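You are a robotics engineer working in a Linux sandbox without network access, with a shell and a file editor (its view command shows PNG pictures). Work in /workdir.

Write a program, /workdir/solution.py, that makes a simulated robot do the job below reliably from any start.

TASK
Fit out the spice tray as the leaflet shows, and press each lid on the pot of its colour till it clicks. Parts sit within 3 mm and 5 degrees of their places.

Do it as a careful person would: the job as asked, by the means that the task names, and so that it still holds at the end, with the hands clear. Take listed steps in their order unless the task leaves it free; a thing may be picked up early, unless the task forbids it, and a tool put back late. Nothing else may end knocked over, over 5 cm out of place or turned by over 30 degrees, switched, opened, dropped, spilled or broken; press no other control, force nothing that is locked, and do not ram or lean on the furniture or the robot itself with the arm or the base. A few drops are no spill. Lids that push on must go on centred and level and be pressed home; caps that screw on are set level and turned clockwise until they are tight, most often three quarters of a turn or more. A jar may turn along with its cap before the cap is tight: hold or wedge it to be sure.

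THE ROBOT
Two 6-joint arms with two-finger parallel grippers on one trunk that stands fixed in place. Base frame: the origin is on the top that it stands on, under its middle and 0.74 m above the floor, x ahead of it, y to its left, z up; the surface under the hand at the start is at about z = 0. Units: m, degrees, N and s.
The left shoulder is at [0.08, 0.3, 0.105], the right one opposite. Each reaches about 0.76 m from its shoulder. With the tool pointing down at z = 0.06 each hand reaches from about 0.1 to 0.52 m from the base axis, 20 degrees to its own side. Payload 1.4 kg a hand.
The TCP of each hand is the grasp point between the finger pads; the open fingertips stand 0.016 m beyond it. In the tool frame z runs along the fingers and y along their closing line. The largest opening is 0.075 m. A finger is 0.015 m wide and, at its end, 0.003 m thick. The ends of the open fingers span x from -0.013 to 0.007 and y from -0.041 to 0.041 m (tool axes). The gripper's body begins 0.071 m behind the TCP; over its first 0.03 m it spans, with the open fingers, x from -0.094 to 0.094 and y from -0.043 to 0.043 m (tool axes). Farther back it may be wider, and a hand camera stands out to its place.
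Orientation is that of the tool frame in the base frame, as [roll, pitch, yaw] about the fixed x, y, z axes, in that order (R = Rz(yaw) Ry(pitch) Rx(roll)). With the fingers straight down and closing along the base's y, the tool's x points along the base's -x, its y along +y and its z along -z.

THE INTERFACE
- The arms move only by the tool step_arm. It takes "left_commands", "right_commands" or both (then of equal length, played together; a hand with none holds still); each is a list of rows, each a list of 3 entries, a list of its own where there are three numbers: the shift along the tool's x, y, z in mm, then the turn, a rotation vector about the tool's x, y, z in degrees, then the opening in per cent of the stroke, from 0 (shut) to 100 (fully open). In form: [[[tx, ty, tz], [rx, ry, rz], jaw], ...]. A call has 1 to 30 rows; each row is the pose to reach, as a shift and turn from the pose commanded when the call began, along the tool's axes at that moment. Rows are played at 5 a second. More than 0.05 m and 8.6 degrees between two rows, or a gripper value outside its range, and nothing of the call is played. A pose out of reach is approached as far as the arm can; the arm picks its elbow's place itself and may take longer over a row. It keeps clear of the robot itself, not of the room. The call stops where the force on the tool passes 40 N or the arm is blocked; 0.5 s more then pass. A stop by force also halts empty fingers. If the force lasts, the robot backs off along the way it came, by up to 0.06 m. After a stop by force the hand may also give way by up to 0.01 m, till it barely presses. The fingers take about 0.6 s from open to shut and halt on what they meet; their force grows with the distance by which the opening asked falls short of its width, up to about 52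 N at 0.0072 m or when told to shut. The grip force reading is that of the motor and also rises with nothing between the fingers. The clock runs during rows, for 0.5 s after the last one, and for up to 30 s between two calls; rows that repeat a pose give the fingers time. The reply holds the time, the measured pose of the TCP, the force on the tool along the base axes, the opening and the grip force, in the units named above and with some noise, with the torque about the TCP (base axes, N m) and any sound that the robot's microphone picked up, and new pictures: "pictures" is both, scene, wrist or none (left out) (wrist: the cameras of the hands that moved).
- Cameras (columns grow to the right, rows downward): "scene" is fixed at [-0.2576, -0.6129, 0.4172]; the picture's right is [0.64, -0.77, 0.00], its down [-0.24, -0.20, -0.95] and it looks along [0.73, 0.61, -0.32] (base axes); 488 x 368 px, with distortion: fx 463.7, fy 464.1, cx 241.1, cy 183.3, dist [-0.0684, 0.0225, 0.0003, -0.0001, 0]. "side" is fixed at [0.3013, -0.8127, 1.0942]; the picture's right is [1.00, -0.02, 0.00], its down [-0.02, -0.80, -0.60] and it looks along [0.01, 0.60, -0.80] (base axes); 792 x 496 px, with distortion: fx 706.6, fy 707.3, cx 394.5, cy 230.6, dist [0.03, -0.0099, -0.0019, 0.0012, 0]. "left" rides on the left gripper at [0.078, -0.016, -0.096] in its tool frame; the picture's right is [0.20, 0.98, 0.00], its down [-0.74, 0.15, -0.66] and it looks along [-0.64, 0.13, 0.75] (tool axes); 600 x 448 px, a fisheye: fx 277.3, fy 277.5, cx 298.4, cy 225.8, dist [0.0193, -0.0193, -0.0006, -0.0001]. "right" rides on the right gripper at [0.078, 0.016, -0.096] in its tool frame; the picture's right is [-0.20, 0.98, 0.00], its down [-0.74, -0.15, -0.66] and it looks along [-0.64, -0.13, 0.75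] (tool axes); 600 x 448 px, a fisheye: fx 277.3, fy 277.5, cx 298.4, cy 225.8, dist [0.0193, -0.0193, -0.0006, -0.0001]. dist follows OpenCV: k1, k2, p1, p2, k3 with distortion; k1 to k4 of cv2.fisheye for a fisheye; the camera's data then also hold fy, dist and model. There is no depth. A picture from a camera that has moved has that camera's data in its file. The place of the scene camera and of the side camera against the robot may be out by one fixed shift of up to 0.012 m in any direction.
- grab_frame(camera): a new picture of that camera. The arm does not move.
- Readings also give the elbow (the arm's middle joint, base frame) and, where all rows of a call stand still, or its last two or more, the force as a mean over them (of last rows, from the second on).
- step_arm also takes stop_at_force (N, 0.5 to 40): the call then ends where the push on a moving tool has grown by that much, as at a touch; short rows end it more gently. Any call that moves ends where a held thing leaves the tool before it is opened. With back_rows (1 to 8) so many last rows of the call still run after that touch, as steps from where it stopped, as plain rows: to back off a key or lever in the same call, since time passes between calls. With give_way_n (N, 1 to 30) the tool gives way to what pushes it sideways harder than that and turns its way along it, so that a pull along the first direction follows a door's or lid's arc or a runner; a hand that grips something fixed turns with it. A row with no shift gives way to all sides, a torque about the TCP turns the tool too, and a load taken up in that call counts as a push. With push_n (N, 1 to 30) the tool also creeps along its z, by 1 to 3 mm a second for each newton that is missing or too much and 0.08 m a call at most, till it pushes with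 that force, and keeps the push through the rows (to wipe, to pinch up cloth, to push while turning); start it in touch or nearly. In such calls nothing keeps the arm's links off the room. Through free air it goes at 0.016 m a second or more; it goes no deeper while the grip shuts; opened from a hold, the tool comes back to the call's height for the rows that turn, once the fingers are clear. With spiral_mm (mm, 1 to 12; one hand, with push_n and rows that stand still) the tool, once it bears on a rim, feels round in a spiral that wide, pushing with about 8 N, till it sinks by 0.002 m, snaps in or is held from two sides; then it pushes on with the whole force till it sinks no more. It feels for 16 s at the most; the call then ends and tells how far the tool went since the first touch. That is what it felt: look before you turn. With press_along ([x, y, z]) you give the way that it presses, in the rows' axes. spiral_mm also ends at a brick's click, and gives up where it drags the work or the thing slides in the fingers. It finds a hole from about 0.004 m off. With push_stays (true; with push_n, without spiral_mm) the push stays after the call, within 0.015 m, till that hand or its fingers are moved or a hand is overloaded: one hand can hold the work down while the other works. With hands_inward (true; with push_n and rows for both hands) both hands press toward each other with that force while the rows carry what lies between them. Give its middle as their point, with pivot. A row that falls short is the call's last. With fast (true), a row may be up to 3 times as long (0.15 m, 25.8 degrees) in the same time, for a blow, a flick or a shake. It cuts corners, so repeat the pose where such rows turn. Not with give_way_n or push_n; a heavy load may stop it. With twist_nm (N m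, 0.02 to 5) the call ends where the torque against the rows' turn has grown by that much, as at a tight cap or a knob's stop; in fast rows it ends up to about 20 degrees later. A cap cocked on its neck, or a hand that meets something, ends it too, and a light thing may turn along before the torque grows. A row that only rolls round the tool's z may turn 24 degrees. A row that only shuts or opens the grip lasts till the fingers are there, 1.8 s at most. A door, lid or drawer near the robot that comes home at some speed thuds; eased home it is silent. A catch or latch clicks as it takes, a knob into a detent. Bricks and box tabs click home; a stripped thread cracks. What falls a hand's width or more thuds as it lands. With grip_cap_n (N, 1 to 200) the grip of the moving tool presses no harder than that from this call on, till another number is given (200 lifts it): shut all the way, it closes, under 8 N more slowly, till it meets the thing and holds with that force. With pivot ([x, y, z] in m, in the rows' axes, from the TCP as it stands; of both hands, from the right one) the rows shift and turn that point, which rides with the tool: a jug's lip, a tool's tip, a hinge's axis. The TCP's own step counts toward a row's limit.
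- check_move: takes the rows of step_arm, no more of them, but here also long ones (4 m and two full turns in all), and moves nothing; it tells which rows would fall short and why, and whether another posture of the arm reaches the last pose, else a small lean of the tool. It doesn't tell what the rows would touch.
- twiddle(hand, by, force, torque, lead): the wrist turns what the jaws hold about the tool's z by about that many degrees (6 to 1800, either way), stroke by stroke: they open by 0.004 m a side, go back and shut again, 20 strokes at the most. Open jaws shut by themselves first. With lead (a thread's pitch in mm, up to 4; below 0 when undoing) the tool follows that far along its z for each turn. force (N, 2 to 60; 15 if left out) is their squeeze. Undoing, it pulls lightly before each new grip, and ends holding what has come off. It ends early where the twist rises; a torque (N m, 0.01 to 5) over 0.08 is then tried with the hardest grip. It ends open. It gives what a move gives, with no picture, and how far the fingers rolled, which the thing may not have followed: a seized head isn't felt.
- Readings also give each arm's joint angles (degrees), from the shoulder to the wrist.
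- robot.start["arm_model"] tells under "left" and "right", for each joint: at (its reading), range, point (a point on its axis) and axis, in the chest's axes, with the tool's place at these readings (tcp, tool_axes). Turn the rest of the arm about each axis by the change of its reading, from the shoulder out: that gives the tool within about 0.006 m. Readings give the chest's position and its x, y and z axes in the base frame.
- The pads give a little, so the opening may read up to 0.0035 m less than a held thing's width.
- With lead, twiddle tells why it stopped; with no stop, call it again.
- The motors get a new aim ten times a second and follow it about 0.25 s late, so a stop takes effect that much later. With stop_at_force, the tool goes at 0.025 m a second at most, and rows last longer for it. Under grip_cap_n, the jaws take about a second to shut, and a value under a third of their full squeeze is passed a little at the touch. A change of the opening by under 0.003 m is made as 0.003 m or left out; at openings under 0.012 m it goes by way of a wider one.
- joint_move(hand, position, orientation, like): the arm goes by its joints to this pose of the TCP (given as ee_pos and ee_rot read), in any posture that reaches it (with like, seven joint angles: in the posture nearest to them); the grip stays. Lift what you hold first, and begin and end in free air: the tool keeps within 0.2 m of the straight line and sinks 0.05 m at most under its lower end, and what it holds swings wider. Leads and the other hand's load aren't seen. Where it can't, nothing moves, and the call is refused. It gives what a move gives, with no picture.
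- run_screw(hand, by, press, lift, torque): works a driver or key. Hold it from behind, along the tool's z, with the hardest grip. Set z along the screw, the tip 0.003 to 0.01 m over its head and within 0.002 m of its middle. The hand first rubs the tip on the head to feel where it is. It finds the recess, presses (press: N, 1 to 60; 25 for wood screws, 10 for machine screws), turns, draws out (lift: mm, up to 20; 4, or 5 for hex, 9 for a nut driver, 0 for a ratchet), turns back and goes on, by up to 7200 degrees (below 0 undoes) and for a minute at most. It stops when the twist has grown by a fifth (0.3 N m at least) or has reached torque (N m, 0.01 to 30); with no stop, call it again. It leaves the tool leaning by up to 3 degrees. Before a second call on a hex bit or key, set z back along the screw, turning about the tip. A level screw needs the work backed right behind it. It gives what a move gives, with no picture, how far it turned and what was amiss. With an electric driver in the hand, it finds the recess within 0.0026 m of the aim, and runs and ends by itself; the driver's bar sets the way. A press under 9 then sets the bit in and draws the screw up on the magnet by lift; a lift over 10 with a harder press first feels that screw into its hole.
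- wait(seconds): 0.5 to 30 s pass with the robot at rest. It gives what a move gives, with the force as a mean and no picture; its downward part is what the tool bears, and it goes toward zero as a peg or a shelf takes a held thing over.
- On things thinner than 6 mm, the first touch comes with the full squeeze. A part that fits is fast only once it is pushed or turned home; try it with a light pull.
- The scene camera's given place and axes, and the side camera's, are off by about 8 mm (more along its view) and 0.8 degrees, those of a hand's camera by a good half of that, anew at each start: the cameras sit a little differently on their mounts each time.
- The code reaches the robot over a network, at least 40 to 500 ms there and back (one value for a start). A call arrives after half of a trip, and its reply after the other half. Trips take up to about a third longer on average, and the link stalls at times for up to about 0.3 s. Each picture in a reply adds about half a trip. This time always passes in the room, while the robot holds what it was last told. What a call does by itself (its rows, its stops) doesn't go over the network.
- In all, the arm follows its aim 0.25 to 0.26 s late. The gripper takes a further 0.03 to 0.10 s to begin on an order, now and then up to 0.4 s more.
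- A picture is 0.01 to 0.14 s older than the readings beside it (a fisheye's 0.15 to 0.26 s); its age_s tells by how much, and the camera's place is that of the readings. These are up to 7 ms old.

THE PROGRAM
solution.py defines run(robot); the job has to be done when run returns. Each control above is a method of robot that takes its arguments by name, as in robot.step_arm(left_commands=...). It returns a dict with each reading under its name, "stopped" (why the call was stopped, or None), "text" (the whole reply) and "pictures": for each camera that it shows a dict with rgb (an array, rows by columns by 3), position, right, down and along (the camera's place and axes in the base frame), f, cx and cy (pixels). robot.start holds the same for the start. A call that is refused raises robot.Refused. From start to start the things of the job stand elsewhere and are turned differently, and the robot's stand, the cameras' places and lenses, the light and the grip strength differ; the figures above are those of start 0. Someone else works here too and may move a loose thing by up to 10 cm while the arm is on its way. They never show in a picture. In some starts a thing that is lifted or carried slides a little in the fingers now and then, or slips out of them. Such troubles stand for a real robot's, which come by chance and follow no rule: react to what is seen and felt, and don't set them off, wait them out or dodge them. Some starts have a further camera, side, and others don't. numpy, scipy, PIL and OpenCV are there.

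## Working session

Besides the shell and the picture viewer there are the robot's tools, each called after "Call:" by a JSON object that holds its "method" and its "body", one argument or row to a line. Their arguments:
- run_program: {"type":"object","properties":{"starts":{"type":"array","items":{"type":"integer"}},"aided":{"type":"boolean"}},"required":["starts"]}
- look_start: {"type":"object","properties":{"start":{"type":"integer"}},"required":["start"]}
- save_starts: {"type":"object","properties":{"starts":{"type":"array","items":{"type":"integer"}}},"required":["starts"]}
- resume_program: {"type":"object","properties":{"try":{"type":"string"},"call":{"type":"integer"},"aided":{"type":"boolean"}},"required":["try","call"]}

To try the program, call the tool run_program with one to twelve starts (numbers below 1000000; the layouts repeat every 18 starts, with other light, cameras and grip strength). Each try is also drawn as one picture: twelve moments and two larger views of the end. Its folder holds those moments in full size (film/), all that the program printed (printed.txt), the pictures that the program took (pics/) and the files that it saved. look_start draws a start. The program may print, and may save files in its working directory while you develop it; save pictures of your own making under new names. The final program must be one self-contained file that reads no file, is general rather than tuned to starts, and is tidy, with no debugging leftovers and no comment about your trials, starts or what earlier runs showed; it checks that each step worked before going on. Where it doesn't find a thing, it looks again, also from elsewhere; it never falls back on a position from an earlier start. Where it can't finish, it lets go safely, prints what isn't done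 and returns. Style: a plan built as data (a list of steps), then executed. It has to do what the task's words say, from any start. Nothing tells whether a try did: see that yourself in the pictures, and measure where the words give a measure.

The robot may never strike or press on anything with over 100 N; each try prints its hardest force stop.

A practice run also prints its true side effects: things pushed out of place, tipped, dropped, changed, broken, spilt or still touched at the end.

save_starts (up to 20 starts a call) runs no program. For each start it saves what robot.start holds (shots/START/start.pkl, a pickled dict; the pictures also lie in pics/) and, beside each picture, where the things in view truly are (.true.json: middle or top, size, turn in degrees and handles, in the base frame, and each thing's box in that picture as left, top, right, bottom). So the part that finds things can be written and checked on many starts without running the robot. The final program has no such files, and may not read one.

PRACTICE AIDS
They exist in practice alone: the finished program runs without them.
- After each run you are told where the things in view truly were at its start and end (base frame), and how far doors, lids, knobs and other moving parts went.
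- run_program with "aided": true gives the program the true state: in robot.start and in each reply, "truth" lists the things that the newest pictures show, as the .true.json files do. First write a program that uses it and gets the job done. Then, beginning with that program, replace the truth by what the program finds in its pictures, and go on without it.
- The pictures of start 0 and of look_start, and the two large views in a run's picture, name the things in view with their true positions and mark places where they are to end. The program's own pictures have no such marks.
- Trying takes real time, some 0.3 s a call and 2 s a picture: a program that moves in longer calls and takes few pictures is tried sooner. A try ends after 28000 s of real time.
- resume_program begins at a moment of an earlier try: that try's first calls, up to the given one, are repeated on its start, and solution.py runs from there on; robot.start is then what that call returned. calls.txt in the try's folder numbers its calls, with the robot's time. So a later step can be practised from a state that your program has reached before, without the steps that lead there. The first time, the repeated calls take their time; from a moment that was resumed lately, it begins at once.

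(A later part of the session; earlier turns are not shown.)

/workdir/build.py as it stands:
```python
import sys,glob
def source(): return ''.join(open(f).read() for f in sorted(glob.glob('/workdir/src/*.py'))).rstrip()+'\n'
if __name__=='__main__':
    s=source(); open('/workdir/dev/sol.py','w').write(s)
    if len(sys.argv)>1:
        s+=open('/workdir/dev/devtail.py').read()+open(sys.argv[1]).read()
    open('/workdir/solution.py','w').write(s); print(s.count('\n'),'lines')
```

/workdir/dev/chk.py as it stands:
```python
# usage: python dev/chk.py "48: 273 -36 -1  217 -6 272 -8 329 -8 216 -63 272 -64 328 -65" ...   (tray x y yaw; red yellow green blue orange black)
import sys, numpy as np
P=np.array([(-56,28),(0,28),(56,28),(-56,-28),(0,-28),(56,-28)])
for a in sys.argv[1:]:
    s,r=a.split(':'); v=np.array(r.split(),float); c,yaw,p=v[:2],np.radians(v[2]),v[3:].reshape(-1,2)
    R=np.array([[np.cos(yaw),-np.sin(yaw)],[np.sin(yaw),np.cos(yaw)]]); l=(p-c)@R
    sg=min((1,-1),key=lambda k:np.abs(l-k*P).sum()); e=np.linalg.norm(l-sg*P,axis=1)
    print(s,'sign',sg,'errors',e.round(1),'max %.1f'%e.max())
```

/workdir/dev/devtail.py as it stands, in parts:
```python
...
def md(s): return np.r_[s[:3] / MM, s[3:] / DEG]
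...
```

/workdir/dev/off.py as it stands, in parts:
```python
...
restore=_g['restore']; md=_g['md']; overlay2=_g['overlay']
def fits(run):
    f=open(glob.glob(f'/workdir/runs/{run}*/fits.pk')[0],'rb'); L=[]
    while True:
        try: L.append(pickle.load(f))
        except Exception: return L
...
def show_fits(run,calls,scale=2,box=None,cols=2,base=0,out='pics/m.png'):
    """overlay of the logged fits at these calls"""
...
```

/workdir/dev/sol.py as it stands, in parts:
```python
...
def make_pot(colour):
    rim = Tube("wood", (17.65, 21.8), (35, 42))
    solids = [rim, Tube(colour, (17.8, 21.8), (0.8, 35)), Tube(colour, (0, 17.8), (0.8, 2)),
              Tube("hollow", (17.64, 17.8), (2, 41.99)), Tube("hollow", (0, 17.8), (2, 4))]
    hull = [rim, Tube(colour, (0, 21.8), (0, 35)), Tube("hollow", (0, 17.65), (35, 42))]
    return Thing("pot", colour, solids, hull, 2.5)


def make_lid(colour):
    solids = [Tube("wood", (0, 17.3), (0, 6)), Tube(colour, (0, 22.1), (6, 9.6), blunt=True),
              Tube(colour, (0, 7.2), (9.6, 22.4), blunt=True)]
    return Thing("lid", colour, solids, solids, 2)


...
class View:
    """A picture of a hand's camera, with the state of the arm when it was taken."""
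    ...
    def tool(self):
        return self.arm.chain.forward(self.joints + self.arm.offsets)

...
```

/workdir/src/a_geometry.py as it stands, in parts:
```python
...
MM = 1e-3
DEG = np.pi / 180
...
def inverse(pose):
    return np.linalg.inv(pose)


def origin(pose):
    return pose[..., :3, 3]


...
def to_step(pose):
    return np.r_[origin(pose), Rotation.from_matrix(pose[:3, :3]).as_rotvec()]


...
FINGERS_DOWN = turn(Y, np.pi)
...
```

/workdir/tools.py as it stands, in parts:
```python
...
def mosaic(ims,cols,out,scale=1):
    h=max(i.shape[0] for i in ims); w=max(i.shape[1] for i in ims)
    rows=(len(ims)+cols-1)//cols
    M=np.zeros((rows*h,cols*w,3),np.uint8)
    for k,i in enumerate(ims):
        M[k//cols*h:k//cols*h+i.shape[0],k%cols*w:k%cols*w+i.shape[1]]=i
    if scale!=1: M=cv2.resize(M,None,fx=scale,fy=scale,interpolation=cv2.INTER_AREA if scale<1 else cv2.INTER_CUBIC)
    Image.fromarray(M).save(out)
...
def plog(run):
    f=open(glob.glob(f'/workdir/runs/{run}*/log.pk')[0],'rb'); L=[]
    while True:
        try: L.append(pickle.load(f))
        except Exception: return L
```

```bash
cd /workdir; python dev/chk.py "60: 295 -43 170 245 -6 300 -16 355 -25 234 -60 289 -69 343 -79" "61: 330 61 -100 368 111 357 55 345 1 313 119 303 66 292 11" "62: 357 -17 -6 305 17 359 12 415 6 299 -38 355 -46 409 -52" "63: 373 44 -176 314 68 371 71 425 76 319 14 374 15 430 18" "64: 280 -38 2 223 -12 279 -10 334 -9 225 -67 280 -66 337 -62" "65: 354 -43 -87 378 13 383 -43 385 -97 323 11 325 -44 329 -100" "68: 407 -70 -93 437 -17 433 -72 431 -127 381 -12 380 -70 376 -126" "57: 406 84 7 348 105 400 113 457 121 353 47 408 59 464 63"; grep -n "checkpoint s15" -A75 runs/033_start57/dev.txt | cut -c1-170
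```

```text
60 sign -1 errors [0.4 0.6 0.2 1.3 1.9 2.6] max 2.6
61 sign 1 errors [0.8 1.3 2.9 2.2 0.6 0.8] max 2.9
62 sign 1 errors [0.8 1.5 1.2 1.2 1.5 1.5] max 1.5
63 sign -1 errors [1.2 0.9 1.9 1.8 1.4 2.1] max 2.1
64 sign 1 errors [0.1 0.  1.4 0.9 1.  2. ] max 2.0
65 sign 1 errors [1.7 1.8 0.5 0.5 1.1 0.4] max 1.8
68 sign 1 errors [1.7 2.  1.1 1.1 1.8 1.5] max 2.0
57 sign 1 errors [1.  2.9 2.7 2.5 3.1 1. ] max 3.1
388:[357 t769] checkpoint s15
389-[359 t0] plan black lid ('left', np.float64(3.6))
390-[360 t774] confirm black lid l moved [ 2.7 -1.6 -0.3  0.1  0.6  0.1] z 16.0 tilt 1.3 [0.78 0.63]
391-[361 t775] confirm black lid l moved [ 0.3 -0.9  0.2  0.1  0.5  0. ] z 16.2 tilt 1.8 [0.71 0.52]
392-[363 t779] grasp miss [-0.53 -0.    2.87 -0.02 -0.01 -0.05] width 0.0143 56.7
393-[364 t780] load black lid l moved [ 0.6  0.1 -0.7  0.   0.5 -0. ] z 46.6 tilt 2.3 [0.75]
394-[364 t780] put 0.936896241084983
395-[365 t784] tray tray l moved [ 1.   1.2  1.3 -0.1 -0.5  0.3] z 0.7 tilt 0.1 [0.76]
396-[365 t784] load black lid l moved [-0.  -0.1  0.  -0.  -0.   0. ] z 85.2 tilt 0.5 [0.64]
397-[365 t784] measure [-0.11 -5.11 39.37 -0.5   0.39 -0.43] F [-1.5 -0.1 -1.2]
398-[366 t787] tray tray l moved [ 0.7  0.7  0.1 -0.  -0.   0.2] z 0.8 tilt 0.1 [0.78]
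399-[366 t787] load black lid l moved [ 0.  0. -0.  0. -0.  0.] z 70.6 tilt 0.4 [0.68]
400-[366 t787] measure [-1.   -0.98 24.64 -0.19  0.51 -0.45] F [ 0.9 -0.6  0.8]
401-[366 t787] placed black pot l moved [-0.4 -0.4  0.  -0.  -0.  -0. ] z 9.0 tilt 0.1 [0.57]
402-[367 t790] tray tray l moved [ 0.3 -0.2  0.2  0.1 -0.   0.1] z 1.0 tilt 0.2 [0.7]
403-[367 t790] load black lid l moved [ 0.  0.  0.  0. -0.  0.] z 63.4 tilt 0.3 [0.63]
404-[367 t790] measure [ 0.79  1.82 17.24 -0.11 -0.2  -0.19] F [ 0.6  1.2 -0.8]
405-[374 t799] tray tray l moved [-1.2 -1.3  0.2  0.   0.1 -0.5] z 1.3 tilt 0.2 [0.75]
406-[374 t799] load black lid l moved [-0.  0.  0.  0. -0.  0.] z 54.9 tilt 0.3 [0.52]
407-[374 t799] measure [-0.04  1.7   8.54  0.18 -0.07  0.27] F [-1.1  1.  -0.6]
408-[377 t804] tray tray l moved [ 0.1 -0.3 -0.2  0.1  0.   0.1] z 1.0 tilt 0.2 [0.75]
409-[377 t804] load black lid l moved [ 0.  0. -0.  0. -0.  0.] z 54.1 tilt 0.4 [0.53]
410-[377 t804] measure [ 0.38  0.32  8.03  0.16 -0.12 -0.15] F [1.1 0.  0.1]
411-[378 t806] press 2 [0.8 0.  4.4] False [ 0.24 -0.23 -3.53  0.    0.03 -0.  ]
412-[379 t808] tray tray l moved [-0.1  0.2 -0.4  0.   0.   0. ] z 0.6 tilt 0.2 [0.71]
413-[379 t808] load black lid l moved [-0.9 -0.  -0.1 -0.   3.3  0. ] z 49.9 tilt 3.4 [0.5]
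414-[379 t808] measure [-1.35 -0.45  4.38 -0.02  3.28 -0.13] F [ 0.5 -0.3  4.4]
415-[379 t808] SETBACK the black lid has not gone into its pot
416-[382 t813] load black lid l moved [-0.  0. -0.  0. -0. -0.] z 85.4 tilt 3.2 [0.65]
417-[384 t816] put 1.2278215494159372
418-[385 t818] tray tray l moved [ 0.6  0.7  0.5 -0.1 -0.1  0.1] z 1.1 tilt 0.1 [0.75]
419-[385 t818] load black lid l moved [ 0.  0.  0.  0. -0.  0.] z 80.4 tilt 0.9 [0.63]
420-[385 t818] measure [-0.81 -2.28 34.22 -0.13  1.01 -0.22] F [ 0.3 -0.6 -0.5]
421-[386 t820] tray tray l moved [ 0.5  0.7 -0.   0.  -0.1  0. ] z 1.1 tilt 0.2 [0.75]
422-[386 t820] load black lid l moved [ 0.  0. -0.  0. -0.  0.] z 74.6 tilt 0.5 [0.58]
423-[386 t820] measure [-1.   -1.37 28.36 -0.02 -0.33 -0.09] F [-0.2 -1.2  0.3]
424-[386 t820] placed black pot l moved [ 0.4 -0.1  0.  -0.  -0.  -0. ] z 9.3 tilt 0.3 [0.57]
425-[387 t824] tray tray l moved [ 0.2 -0.3 -0.  -0.   0.1  0.1] z 1.1 tilt 0.2 [0.73]
426-[387 t824] load black lid l moved [ 1.1  0.1 -0.4 -0.  -2.7  0. ] z 64.0 tilt 2.9 [0.72]
427-[387 t824] measure [-0.6  -0.45 17.86 -0.05 -2.8  -0.11] F [0.9 0.1 0.1]
428-[391 t829] tray tray l moved [-0.8 -1.1 -0.3  0.   0.  -0.3] z 0.8 tilt 0.2 [0.76]
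429-[391 t829] load black lid l moved [ 0.  -0.1  0.   0.  -0.  -0. ] z 54.6 tilt 0.4 [0.56]
430-[391 t829] measure [ 0.19  1.1   8.7   0.08 -0.24  0.14] F [-0.8 -0.5 -0.1]
431-[392 t832] press 2 [-1.3  2.   3.3] False [ 0.03  0.54 -3.92 -0.09  0.2  -0.21]
432-[393 t834] tray tray l moved [-0.2  0.8 -0.1  0.2  0.1  0. ] z 0.7 tilt 0.3 [0.68]
433-[393 t834] load black lid l moved [ 0.  0.  0.  0. -0.  0.] z 49.8 tilt 0.2 [0.51]
434-[393 t834] measure [-0.96  1.56  4.16 -0.11 -0.    0.48] F [-0.7  0.   4.1]
435-[393 t834] SETBACK the black lid has not gone into its pot
436-[396 t842] load black lid l moved [ 0.  0. -0.  0. -0.  0.] z 84.1 tilt 0.2 [0.65]
437-[398 t845] put 1.074123316538398
438-[399 t847] tray tray l moved [ 0.1 -0.5 -0.3 -0.3 -0.1  0.1] z 0.3 tilt 0.2 [0.74]
439-[399 t847] load black lid l moved [ 0. -0. -0.  0. -0.  0.] z 85.8 tilt 0.3 [0.7]
440-[399 t847] measure [ 0.44  1.09 40.33  0.2   0.2   0.04] F [-1.  0. -1.]
441-[400 t849] tray tray l moved [ 0.2 -0.3  0.8  0.   0.1 -0.1] z 1.1 tilt 0.0 [0.72]
442-[400 t849] load black lid l moved [ 0. -0. -0.  0. -0.  0.] z 70.5 tilt 0.7 [0.69]
443-[400 t849] measure [-1.18  0.69 24.36  0.25  0.67  0.09] F [ 1.3 -1.3  0.7]
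444-[400 t849] placed black pot l moved [-0.3 -0.2  0.  -0.  -0.  -0. ] z 9.2 tilt 0.1 [0.57]
445-[401 t852] tray tray l moved [-0.7 -0.3 -0.   0.  -0.1  0. ] z 1.1 tilt 0.1 [0.72]
446-[401 t852] load black lid l moved [-0.  0. -0.  0. -0.  0.] z 61.2 tilt 0.0 [0.64]
447-[401 t852] measure [-0.17  0.73 14.94 -0.08  0.13  0.05] F [0.5 0.  0.4]
448-[403 t856] tray tray l moved [ 0.3 -0.3  0.1  0.1  0.  -0. ] z 1.2 tilt 0.1 [0.73]
449-[403 t856] load black lid l moved [-0. -0.  0.  0. -0.  0.] z 54.5 tilt 0.0 [0.58]
450-[403 t856] measure [-0.96  0.65  8.2  -0.16  0.08  0.07] F [ 0.9 -0.1  0. ]
451-[404 t859] press 2 [ 0.7 -0.9  3.5] False [ 0.33 -0.46 -4.19  0.03 -0.07 -0.17]
452-[405 t860] tray tray l moved [-0.3  0.1 -0.5  0.1  0.1  0.1] z 0.7 tilt 0.2 [0.71]
453-[405 t860] load black lid l moved [ 0.  0. -0.  0. -0.  0.] z 50.0 tilt 0.2 [0.48]
454-[405 t860] measure [-1.99 -0.24  4.42 -0.2  -0.27  0.11] F [0.  0.1 3.4]
455-[405 t860] SETBACK the black lid has not gone into its pot
456-[408 t865] load black lid l moved [ 0. -0. -0.  0. -0.  0.] z 88.1 tilt 0.9 [0.61]
457-[408 t865] aside 0.24541823174260877 [160.   0.   0.] 0.0
458-[409 t869] load black lid l moved [ 0.  0.  0.  0. -0.  0.] z 35.6 tilt 0.5 [0.78]
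459-[418 t889] find black lid [157.   5.  16.] tilt 7 [0.53]
460-[420 t0] plan black lid ('left', np.float64(2.9))
461-[421 t895] confirm black lid l moved [ 1.7 -0.9 -1.7 -4.4 -1.9 -0. ] z 3.2 tilt 2.6 [0.7  0.66]
462-[422 t897] confirm black lid l moved [ 0.7 -1.6 -0.9 -0.6  0.2  0.2] z 2.3 tilt 2.0 [0.7  0.59]
463-[426 t903] grasp miss [1.58 0.   1.49 0.01 0.39 0.04] width 0.0143 57.3
```

```bash
cd /workdir && python - <<'EOF'
import sys; sys.path.insert(0,'dev')
from off import *
show_fits('033_start57',[366,377,379,400,403,405],3,(190,150,420,340),3)
EOF
grep -n "checkpoint s15" -A400 runs/033_start57/dev.txt | grep -v "tray tray\|load black" | tail -n +48 | cut -c1-150
```

```text
487-[452 t943] measure [ 0.29 -1.47  9.19 -0.25  0.01  0.05] F [-1.  -0.5  0.6]
488-[453 t946] press 2 [-0.5  1.   3.4] False [-1.14 -1.1  -4.54  0.2   0.   -0.35]
491-[454 t947] measure [-0.35 -1.5   5.21 -0.33 -0.12  0.13] F [-1.5  0.8  2.4]
492-[454 t947] SETBACK the black lid has not gone into its pot
494-[459 t955] put 0.8133934575169277
497-[460 t957] measure [-1.79 -0.12 39.83 -0.04  4.6  -0.02] F [-0.4  0.8 -0.1]
500-[461 t959] measure [ 1.49 -1.13 24.93 -0.04  0.16 -0.23] F [ 0.8  0.  -0.4]
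501-[461 t959] placed black pot l moved [ 0.1 -0.2  0.  -0.  -0.  -0. ] z 9.4 tilt 0.3 [0.64]
504-[462 t962] measure [-0.37 -0.41 15.47 -0.02  0.21 -0.13] F [0.8 0.4 0.2]
507-[464 t966] measure [-0.66 -0.46  8.98 -0.07  0.18 -0.16] F [-0.4  0.   0.3]
508-[465 t969] press 2 [0.4 0.  4.8] False [ 0.57  0.05 -4.68  0.03 -0.29  0.02]
511-[466 t970] measure [-3.59 -0.37  5.12 -0.03  0.56  0.05] F [ 0.2 -0.5  3.8]
512-[466 t970] SETBACK the black lid has not gone into its pot
514-[471 t982] put 0.9216341108208147
517-[472 t983] measure [-0.68 -1.01 40.   -0.03  0.46 -0.21] F [-1.   0.2 -0.7]
520-[473 t986] measure [ 1.12 -0.87 26.21  0.02  0.34 -0.16] F [-1.  -0.6 -0.1]
521-[473 t986] placed black pot l moved [ 0.1  0.2  0.  -0.  -0.  -0. ] z 9.2 tilt 0.2 [0.61]
524-[474 t989] measure [-1.42 -0.3  13.08  0.   -0.02 -0.09] F [ 1.2 -0.2 -0.4]
527-[478 t995] measure [ 0.94  0.38  9.25  0.14  1.5  -0.09] F [-0.2  0.9 -0.6]
528-[479 t998] press 2 [ 1.9 -0.8  6.8] False [-0.56  0.52 -3.32 -0.08 -0.12  0.08]
531-[480 t999] measure [ 0.36  0.42  4.13  0.07  1.53 -0.03] F [ 1.9 -0.5  4.3]
532-[480 t999] SETBACK the black lid has not gone into its pot
534-[483 t1004] aside 0.23331569913352102 [160.   0.   0.] 0.0
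536-[494 t1032] find black lid [159.   9.  15.] tilt 1 [0.69]
537-[497 t0] plan black lid ('left', np.float64(3.1))
538-[498 t1044] confirm black lid l moved [  2.  -10.3  -1.7   0.8   0.4  -0.2] z 1.8 tilt 0.9 [0.77 0.69]
539-[499 t1045] confirm black lid l moved [ 0.  -1.1 -0.2  0.2 -0.1 -0. ] z 1.6 tilt 0.8 [0.65 0.56]
540-[504 t1052] grasp miss [ 2.53 -0.    1.53 -0.01  0.46 -0.03] width 0.0143 56.8
542-[505 t1053] put 0.9652487760720532
545-[506 t1057] measure [ 1.7  -3.86 44.94 -0.22 -0.16 -0.  ] F [-1.1  1.1 -0.7]
548-[507 t1060] measure [ 0.   -1.8  21.64 -0.24  0.63 -0.24] F [ 1.9 -0.1  0.4]
549-[507 t1060] placed black pot l moved [-0.  -0.2  0.  -0.  -0.  -0. ] z 9.3 tilt 0.2 [0.6]
552-[508 t1063] measure [-0.6   1.   17.03 -0.12  0.92 -0.16] F [ 0.6 -1.5  0.5]
555-[510 t1067] measure [-1.13  1.69  7.78 -0.07 -0.05  0.33] F [ 0.5  0.3 -0.4]
558-[515 t1074] measure [ 0.44  1.22  8.57  0.17 -0.26 -0.09] F [-0.2 -1.2  0.4]
561-[520 t1081] measure [ 0.06  0.18  6.37 -0.29  0.25  0.06] F [0.8 0.2 0. ]
562-[521 t1084] press 2 [ 1.4 -0.5  4.6] False [-1.01 -1.37 -3.89 -0.07 -0.26  0.24]
565-[522 t1085] measure [ 0.48 -0.63  4.4   0.05  2.36 -0.14] F [-0.5 -0.3  4. ]
566-[522 t1085] SETBACK the black lid has not gone into its pot
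568-[527 t1093] put 0.9537907560711768
571-[528 t1095] measure [ 1.31 -3.75 38.42  0.18  0.26 -0.41] F [-0.6  0.4 -1.4]
574-[529 t1097] measure [-0.96 -0.33 25.63  0.05  0.41  0.07] F [ 0.6 -1.6  0.7]
575-[529 t1097] placed black pot l moved [ 0.2 -0.2  0.  -0.  -0.  -0. ] z 9.4 tilt 0.2 [0.64]
578-[530 t1100] measure [-0.17  1.27 14.    0.04  0.21  0.17] F [0.3 0.1 0.1]
581-[533 t1105] measure [-0.79  1.11  7.33 -0.36 -0.09 -0.02] F [ 0.6 -0.8  0.8]
584-[536 t1109] measure [-0.87  1.02  8.83 -0.01 -0.15  0.29] F [-0.3 -1.2 -0.4]
587-[540 t1115] measure [ 0.44 -0.59  8.04  0.03  0.12 -0.24] F [-0.9 -0.2  0.6]
588-[541 t1118] press 2 [-0.3 -0.6  5.7] False [ 0.91 -0.82 -3.7  -0.15 -0.05  0.09]
591-[542 t1120] measure [-2.01 -0.41  3.73  0.1  -0.18 -0.18] F [ 0.4 -0.5  5. ]
592-[543 t1124] press 21 [ 0.9  0.9 20.8] False [ 4.85 -0.61  2.99  0.32  1.25 -0.  ]
593-[544 t1126] press 28 [ 0.7  1.  27.1] False [ 8.07 -1.24  8.56  0.68  1.74 -0.39]
594-[545 t1128] SETBACK the left arm was stopped: stopped in row 6 (left hand): the arm was blocked; the commanded pose is now the measured one
596-[550 t1135] put 1.3658390328477572
599-[551 t1138] measure [ 0.84 -0.49 35.82  0.4   0.43  0.03] F [ 1.4 -0.3 -0.4]
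602-[552 t1140] measure [-0.79 -0.47 29.33  0.3   0.27 -0.13] F [ 0.9 -0.7  0.3]
603-[552 t1140] placed black pot l moved [ 1.7 -1.8  0.  -0.   0.   0. ] z 9.9 tilt 0.2 [0.58]
606-[553 t1143] measure [ 0.22 -1.27 17.17  0.02 -0.16 -0.32] F [ 1.6 -0.7  0.6]
609-[559 t1151] measure [ 0.03  0.09  7.64 -0.25 -0.07  0.19] F [-0.6  0.1 -0.6]
610-[560 t1154] press 2 [-0.1 -0.1  3.9] False [-1.74 -0.42 -3.34  0.03  0.14  0.18]
613-[561 t1156] measure [-1.    0.85  3.66  0.11  0.03  0.09] F [-0.2  0.6  3. ]
614-[562 t1161] press 21 [-0.7 -0.4 22.5] False [10.55  1.23  2.28 -0.2   2.64  0.25]
615-[563 t1164] SETBACK the left arm was stopped: stopped in row 8 (left hand): the arm was blocked; the commanded pose is now the measured one
616-[563 t1164] aside 0.7690141365118811 [160.   0.   0.] 0.0
```

View /workdir/pics/m.png

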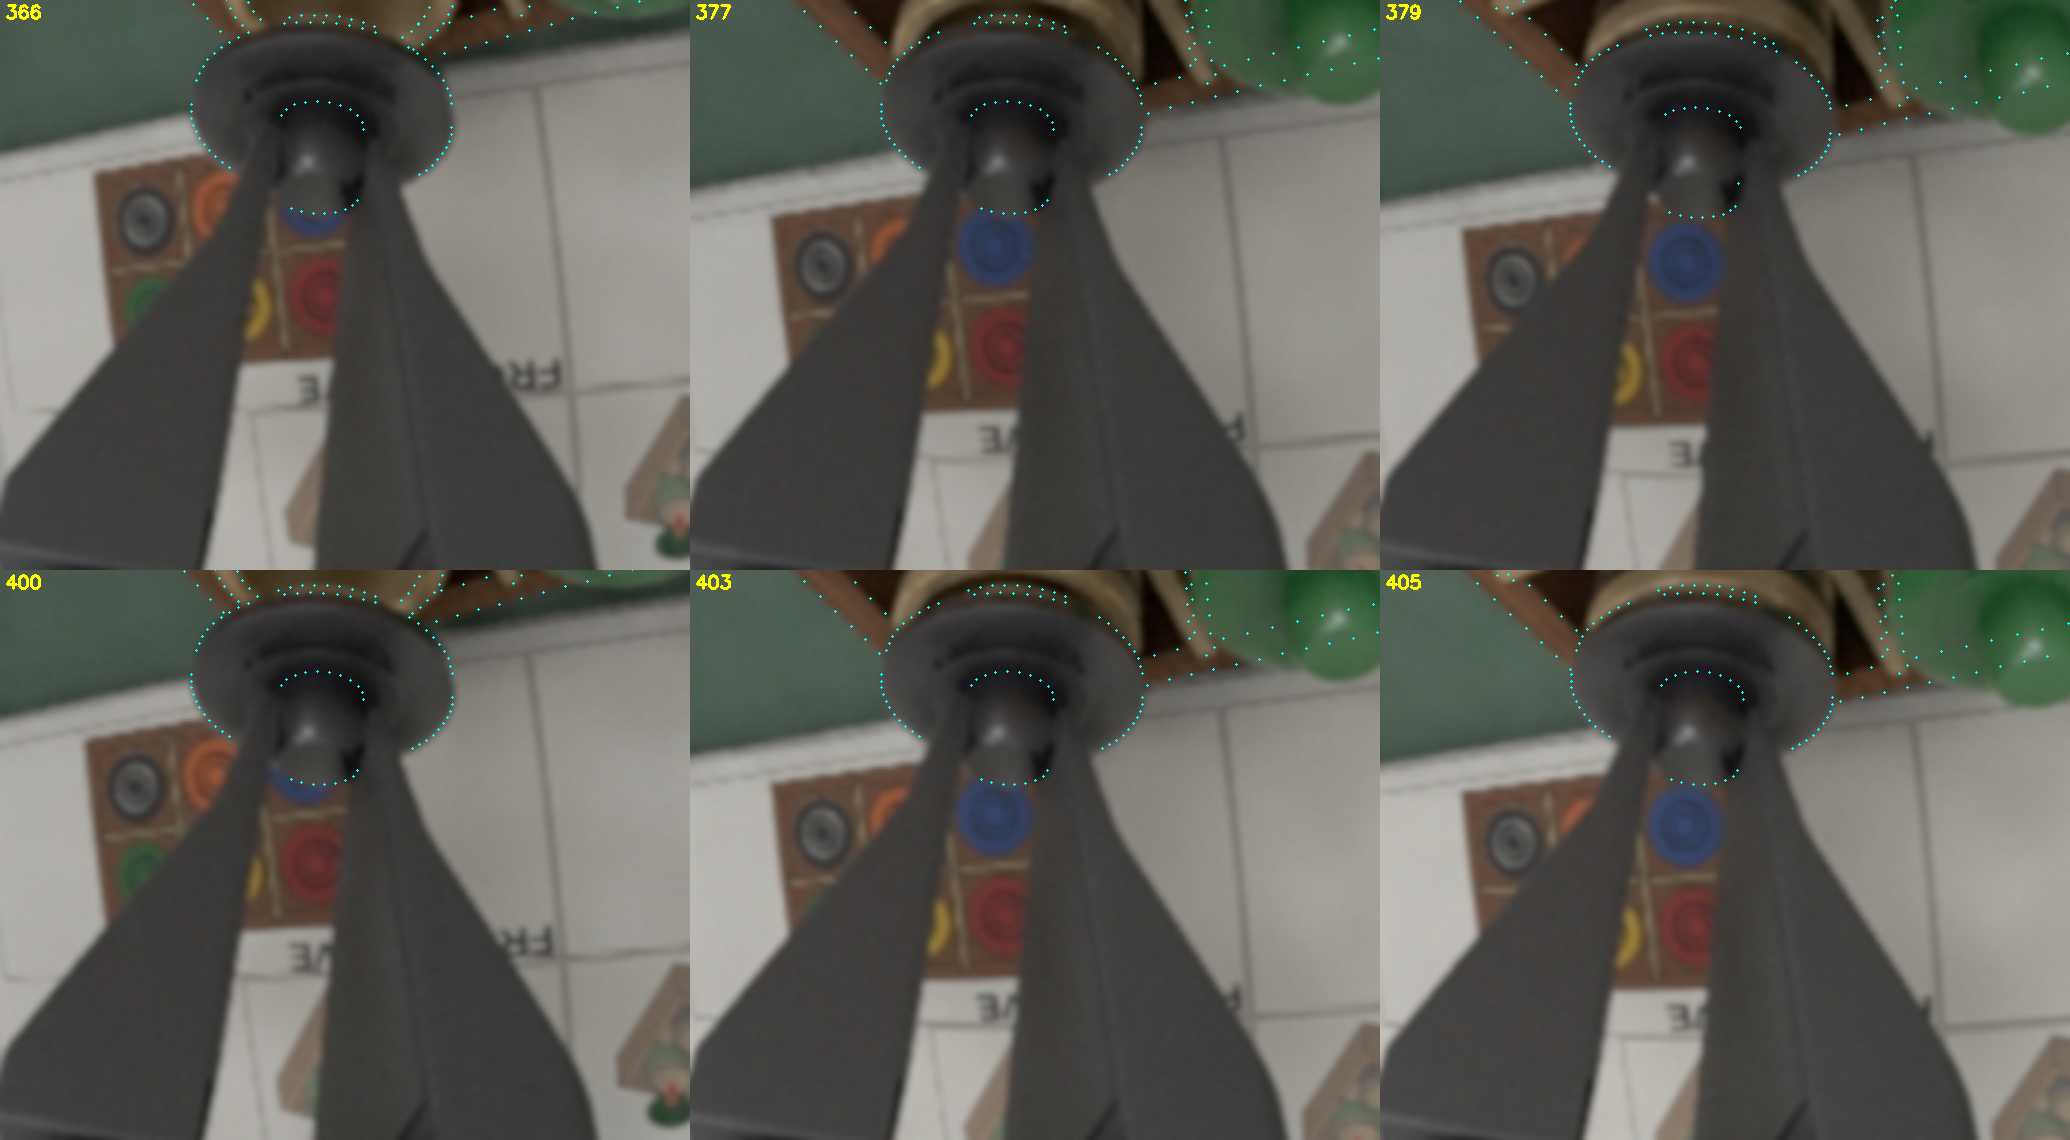

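```bash
cd /workdir && python - <<'EOF'
import sys; sys.path.insert(0,'dev')
from off import *
run='033_start57'
L=plog(run); F=fits(run); bench,_=restore(run,'s15'); arm=bench.arms[0]
ims=[]
for n,pn in ((366,366),(377,366),(379,366),(466,461),(480,473),(561,552)):
    arm.reply=L[n][2]; v=View(arm,L[n][2]['pictures']['left'])
    tr=[f for f in F if f[0]==n and f[1]=='tray'][0]; ld=[f for f in F if f[0]==n and f[1]=='load'][0]
    tp=[f for f in F if f[0]==pn and f[1]=='tray'][0]; pp=[f for f in F if f[0]==pn and f[1]=='placed'][0]
    pot=make_pot('black'); lid=make_lid('black'); pot.pose=tr[7]@inverse(tp[7])@pp[7]; lid.pose=ld[7]; arm.load=lid
    print(n,origin(inverse(tp[7])@pp[7])/MM, origin(inverse(tr[7])@lid.pose)/MM, md(to_step(inverse(v.tool)@lid.pose)), md(to_step(v.tool@FINGERS_DOWN)))
    im=overlay2(v,[(lid,lid.pose,[]),(pot,pot.pose,[lid])],5,(230,110,360,230),.6); ims.append(im)
mosaic(ims,3,'pics/m.png')
print(md(to_step(arm.mount)), arm.offsets/DEG)
EOF
grep -n "calibration\|leaflet\|box" runs/033_start57/dev.txt | head; grep "MISS\|press 2 \|press 21" runs/033_start57/dev.txt | head -40 | cut -c1-140
```

```text
366 [ 51.79 -25.38   8.  ] [ 54.61 -28.11  69.64] [   5.83   -0.     30.47   -0.08 -159.5     0.01] [473.41  73.13 101.21  -5.89 -19.5  -32.53]
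377 [ 51.79 -25.38   8.  ] [ 52.29 -25.38  53.03] [   5.83   -0.     30.47   -0.08 -159.5     0.01] [469.57  73.33  84.64  -5.57 -20.12 -32.52]
379 [ 51.79 -25.38   8.  ] [ 50.46 -24.86  49.38] [   5.58   -0.01   30.13   -0.08 -156.16    0.02] [467.61  73.97  80.12  -5.72 -19.97 -32.46]
466 [ 52.14 -25.94   8.06] [ 49.16 -23.91  50.12] [   8.89    0.02   28.63    0.05 -158.1    -0.01] [469.71  73.93  80.63  -5.97 -20.74 -32.06]
480 [ 52.27 -25.72   8.09] [ 52.81 -25.63  49.13] [   6.77    0.     30.42    0.05 -157.19   -0.01] [471.51  74.27  80.13  -5.89 -20.76 -32.14]
561 [ 53.83 -28.11   8.15] [ 53.62 -26.81  48.66] [  13.53    0.     27.66   -0.03 -141.      0.01] [472.05  73.71  79.39 -11.08 -37.92 -31.07]
[ 80.1  -15.44 -95.35 -34.49 -27.89  74.6 ] [-0.82  0.19 -0.71 -1.31  0.56 -0.5 ]
1:[16 t53] calibration 0.7678100311903123 2.3932223999069233 [-0.75  0.2  -0.71 -1.32  0.56 -0.47 -0.07  0.77 -1.21 -1.82 -0.5  -1.92]
2:[16 t53] calibration 0.8066346035784469 2.4317494823603525 [-0.82  0.17 -0.68 -1.32  0.56 -0.5   0.    0.82 -1.29 -1.8  -0.4  -1.9 ]
3:[16 t53] calibration 0.8124146288856292 2.4726732609058573 [-0.82  0.19 -0.71 -1.31  0.56 -0.5  -0.    0.82 -1.29 -1.8  -0.4  -1.9 ]
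5:[18 t66] leaflet [555.  90.   0.] 5.50756
6:[18 t66] box [ 422. -452.    0.] 3.0164816
[44 t151] press 2 [ 0.5 -0.4  2.5] False [ 0.58 -1.1  -0.62  0.2   0.46  0.06]
[76 t218] press 2 [0.5 0.1 2.6] False [-0.26  0.26 -0.45 -0.39  0.28  0.15]
[108 t289] press 2 [-0.9  1.   0.7] False [ 0.74  0.47 -0.27  0.1   0.05 -0.1 ]
[131 t332] press 2 [ 0.1 -0.5  2.1] False [ 1.57  1.1  -0.09  0.02  0.16  0.01]
[134 t337] MISS green pot [-2.22  2.33  0.  ] [ 0.3  0.  -0.3]
[157 t382] press 2 [-0.5  0.3  2.7] False [ 1.45 -0.5  -0.35 -0.16  0.54 -0.07]
[160 t387] MISS yellow pot [-0.99 -0.68  0.  ] [ 0.  -0.2 -0.2]
[180 t440] press 2 [0.4 0.2 2.4] False [ 2.16  0.49 -0.36 -0.06  0.38 -0.05]
[183 t444] MISS red pot [-1.4   3.55  0.  ] [-0.8  1.  -0.2]
[207 t496] press 2 [ 0.1 -0.1  3.3] False [ 2.72 -0.76  0.12  0.23  0.65 -0.1 ]
[210 t500] MISS black pot [-3.78  2.93  0.  ] [ 1.1 -1.4  0.2]
[227 t533] press 2 [-0.9  1.3  2.8] False [-1.94 -1.18  0.13  0.35 -0.15 -0.01]
[230 t537] MISS orange pot [-1.8   2.35  0.  ] [-0.1  0.2 -0.5]
[244 t569] press 2 [-0.8 -0.6  2.3] False [ 1.62 -0.89  0.12 -0.11  0.47  0.27]
[247 t573] MISS blue pot [-2.34 -2.94  0.  ] [-0.1  0.3  0.2]
[275 t630] press 2 [ 1.2 -0.1  3.7] False [-0.17 -0.32 -0.5   0.   -0.29  0.14]
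[277 t635] press 21 [-0.7 -0.6 20.7] True [ 0.05 -0.16  3.27 -0.19  0.31  0.14]
[278 t638] press 2 [-1.   1.1  0.9] False [-0.73  0.65  0.76 -0.01 -0.29  0.04]
[279 t639] MISS green lid [-0.45  1.04  0.  ] [-1.   0.4  2. ]
[302 t677] press 2 [ 0.  -1.5  2.9] False [ 0.39 -0.11 -0.74  0.1  -0.21 -0.14]
[304 t682] press 21 [-0.7  0.1 21.4] True [ 1.   -0.05  2.83  0.23  0.59  0.06]
[305 t685] press 2 [-0.3 -0.8  2.9] False [ 0.42 -0.25  0.82  0.33  0.09  0.06]
[306 t686] MISS yellow lid [-0.77  0.6   0.  ] [-0.4 -0.3  1.8]
[337 t737] press 2 [ 0.6 -0.8  1.7] False [-1.31  0.45  0.6   0.05 -0.05 -0.27]
[339 t741] press 21 [ 1.   0.1 19.9] True [-2.8   0.16  4.28 -0.39 -0.46  0.21]
[340 t744] press 2 [-0.2  0.  -0.3] False [-1.37  0.45  2.06 -0.27  0.15 -0.06]
[341 t745] MISS red lid [-1.79  3.7   0.  ] [ 0.1 -0.5  0.6]
[347 t753] press 2 [0.5 0.3 3.9] False [-0.17  0.46  0.27 -0.1  -0.19  0.09]
[348 t755] MISS red lid [-0.1   1.42  0.  ] [0.9 0.6 3. ]
[353 t762] press 2 [ 0.7 -0.3  3.1] False [-0.67 -1.17 -0.13 -0.1  -0.19 -0.01]
[354 t763] MISS red lid [ 1.02 -0.64  0.  ] [ 0.7 -0.6  3.2]
[378 t806] press 2 [0.8 0.  4.4] False [ 0.24 -0.23 -3.53  0.    0.03 -0.  ]
[392 t832] press 2 [-1.3  2.   3.3] False [ 0.03  0.54 -3.92 -0.09  0.2  -0.21]
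[404 t859] press 2 [ 0.7 -0.9  3.5] False [ 0.33 -0.46 -4.19  0.03 -0.07 -0.17]
[453 t946] press 2 [-0.5  1.   3.4] False [-1.14 -1.1  -4.54  0.2   0.   -0.35]
[465 t969] press 2 [0.4 0.  4.8] False [ 0.57  0.05 -4.68  0.03 -0.29  0.02]
[479 t998] press 2 [ 1.9 -0.8  6.8] False [-0.56  0.52 -3.32 -0.08 -0.12  0.08]
[521 t1084] press 2 [ 1.4 -0.5  4.6] False [-1.01 -1.37 -3.89 -0.07 -0.26  0.24]
[541 t1118] press 2 [-0.3 -0.6  5.7] False [ 0.91 -0.82 -3.7  -0.15 -0.05  0.09]
[543 t1124] press 21 [ 0.9  0.9 20.8] False [ 4.85 -0.61  2.99  0.32  1.25 -0.  ]
```

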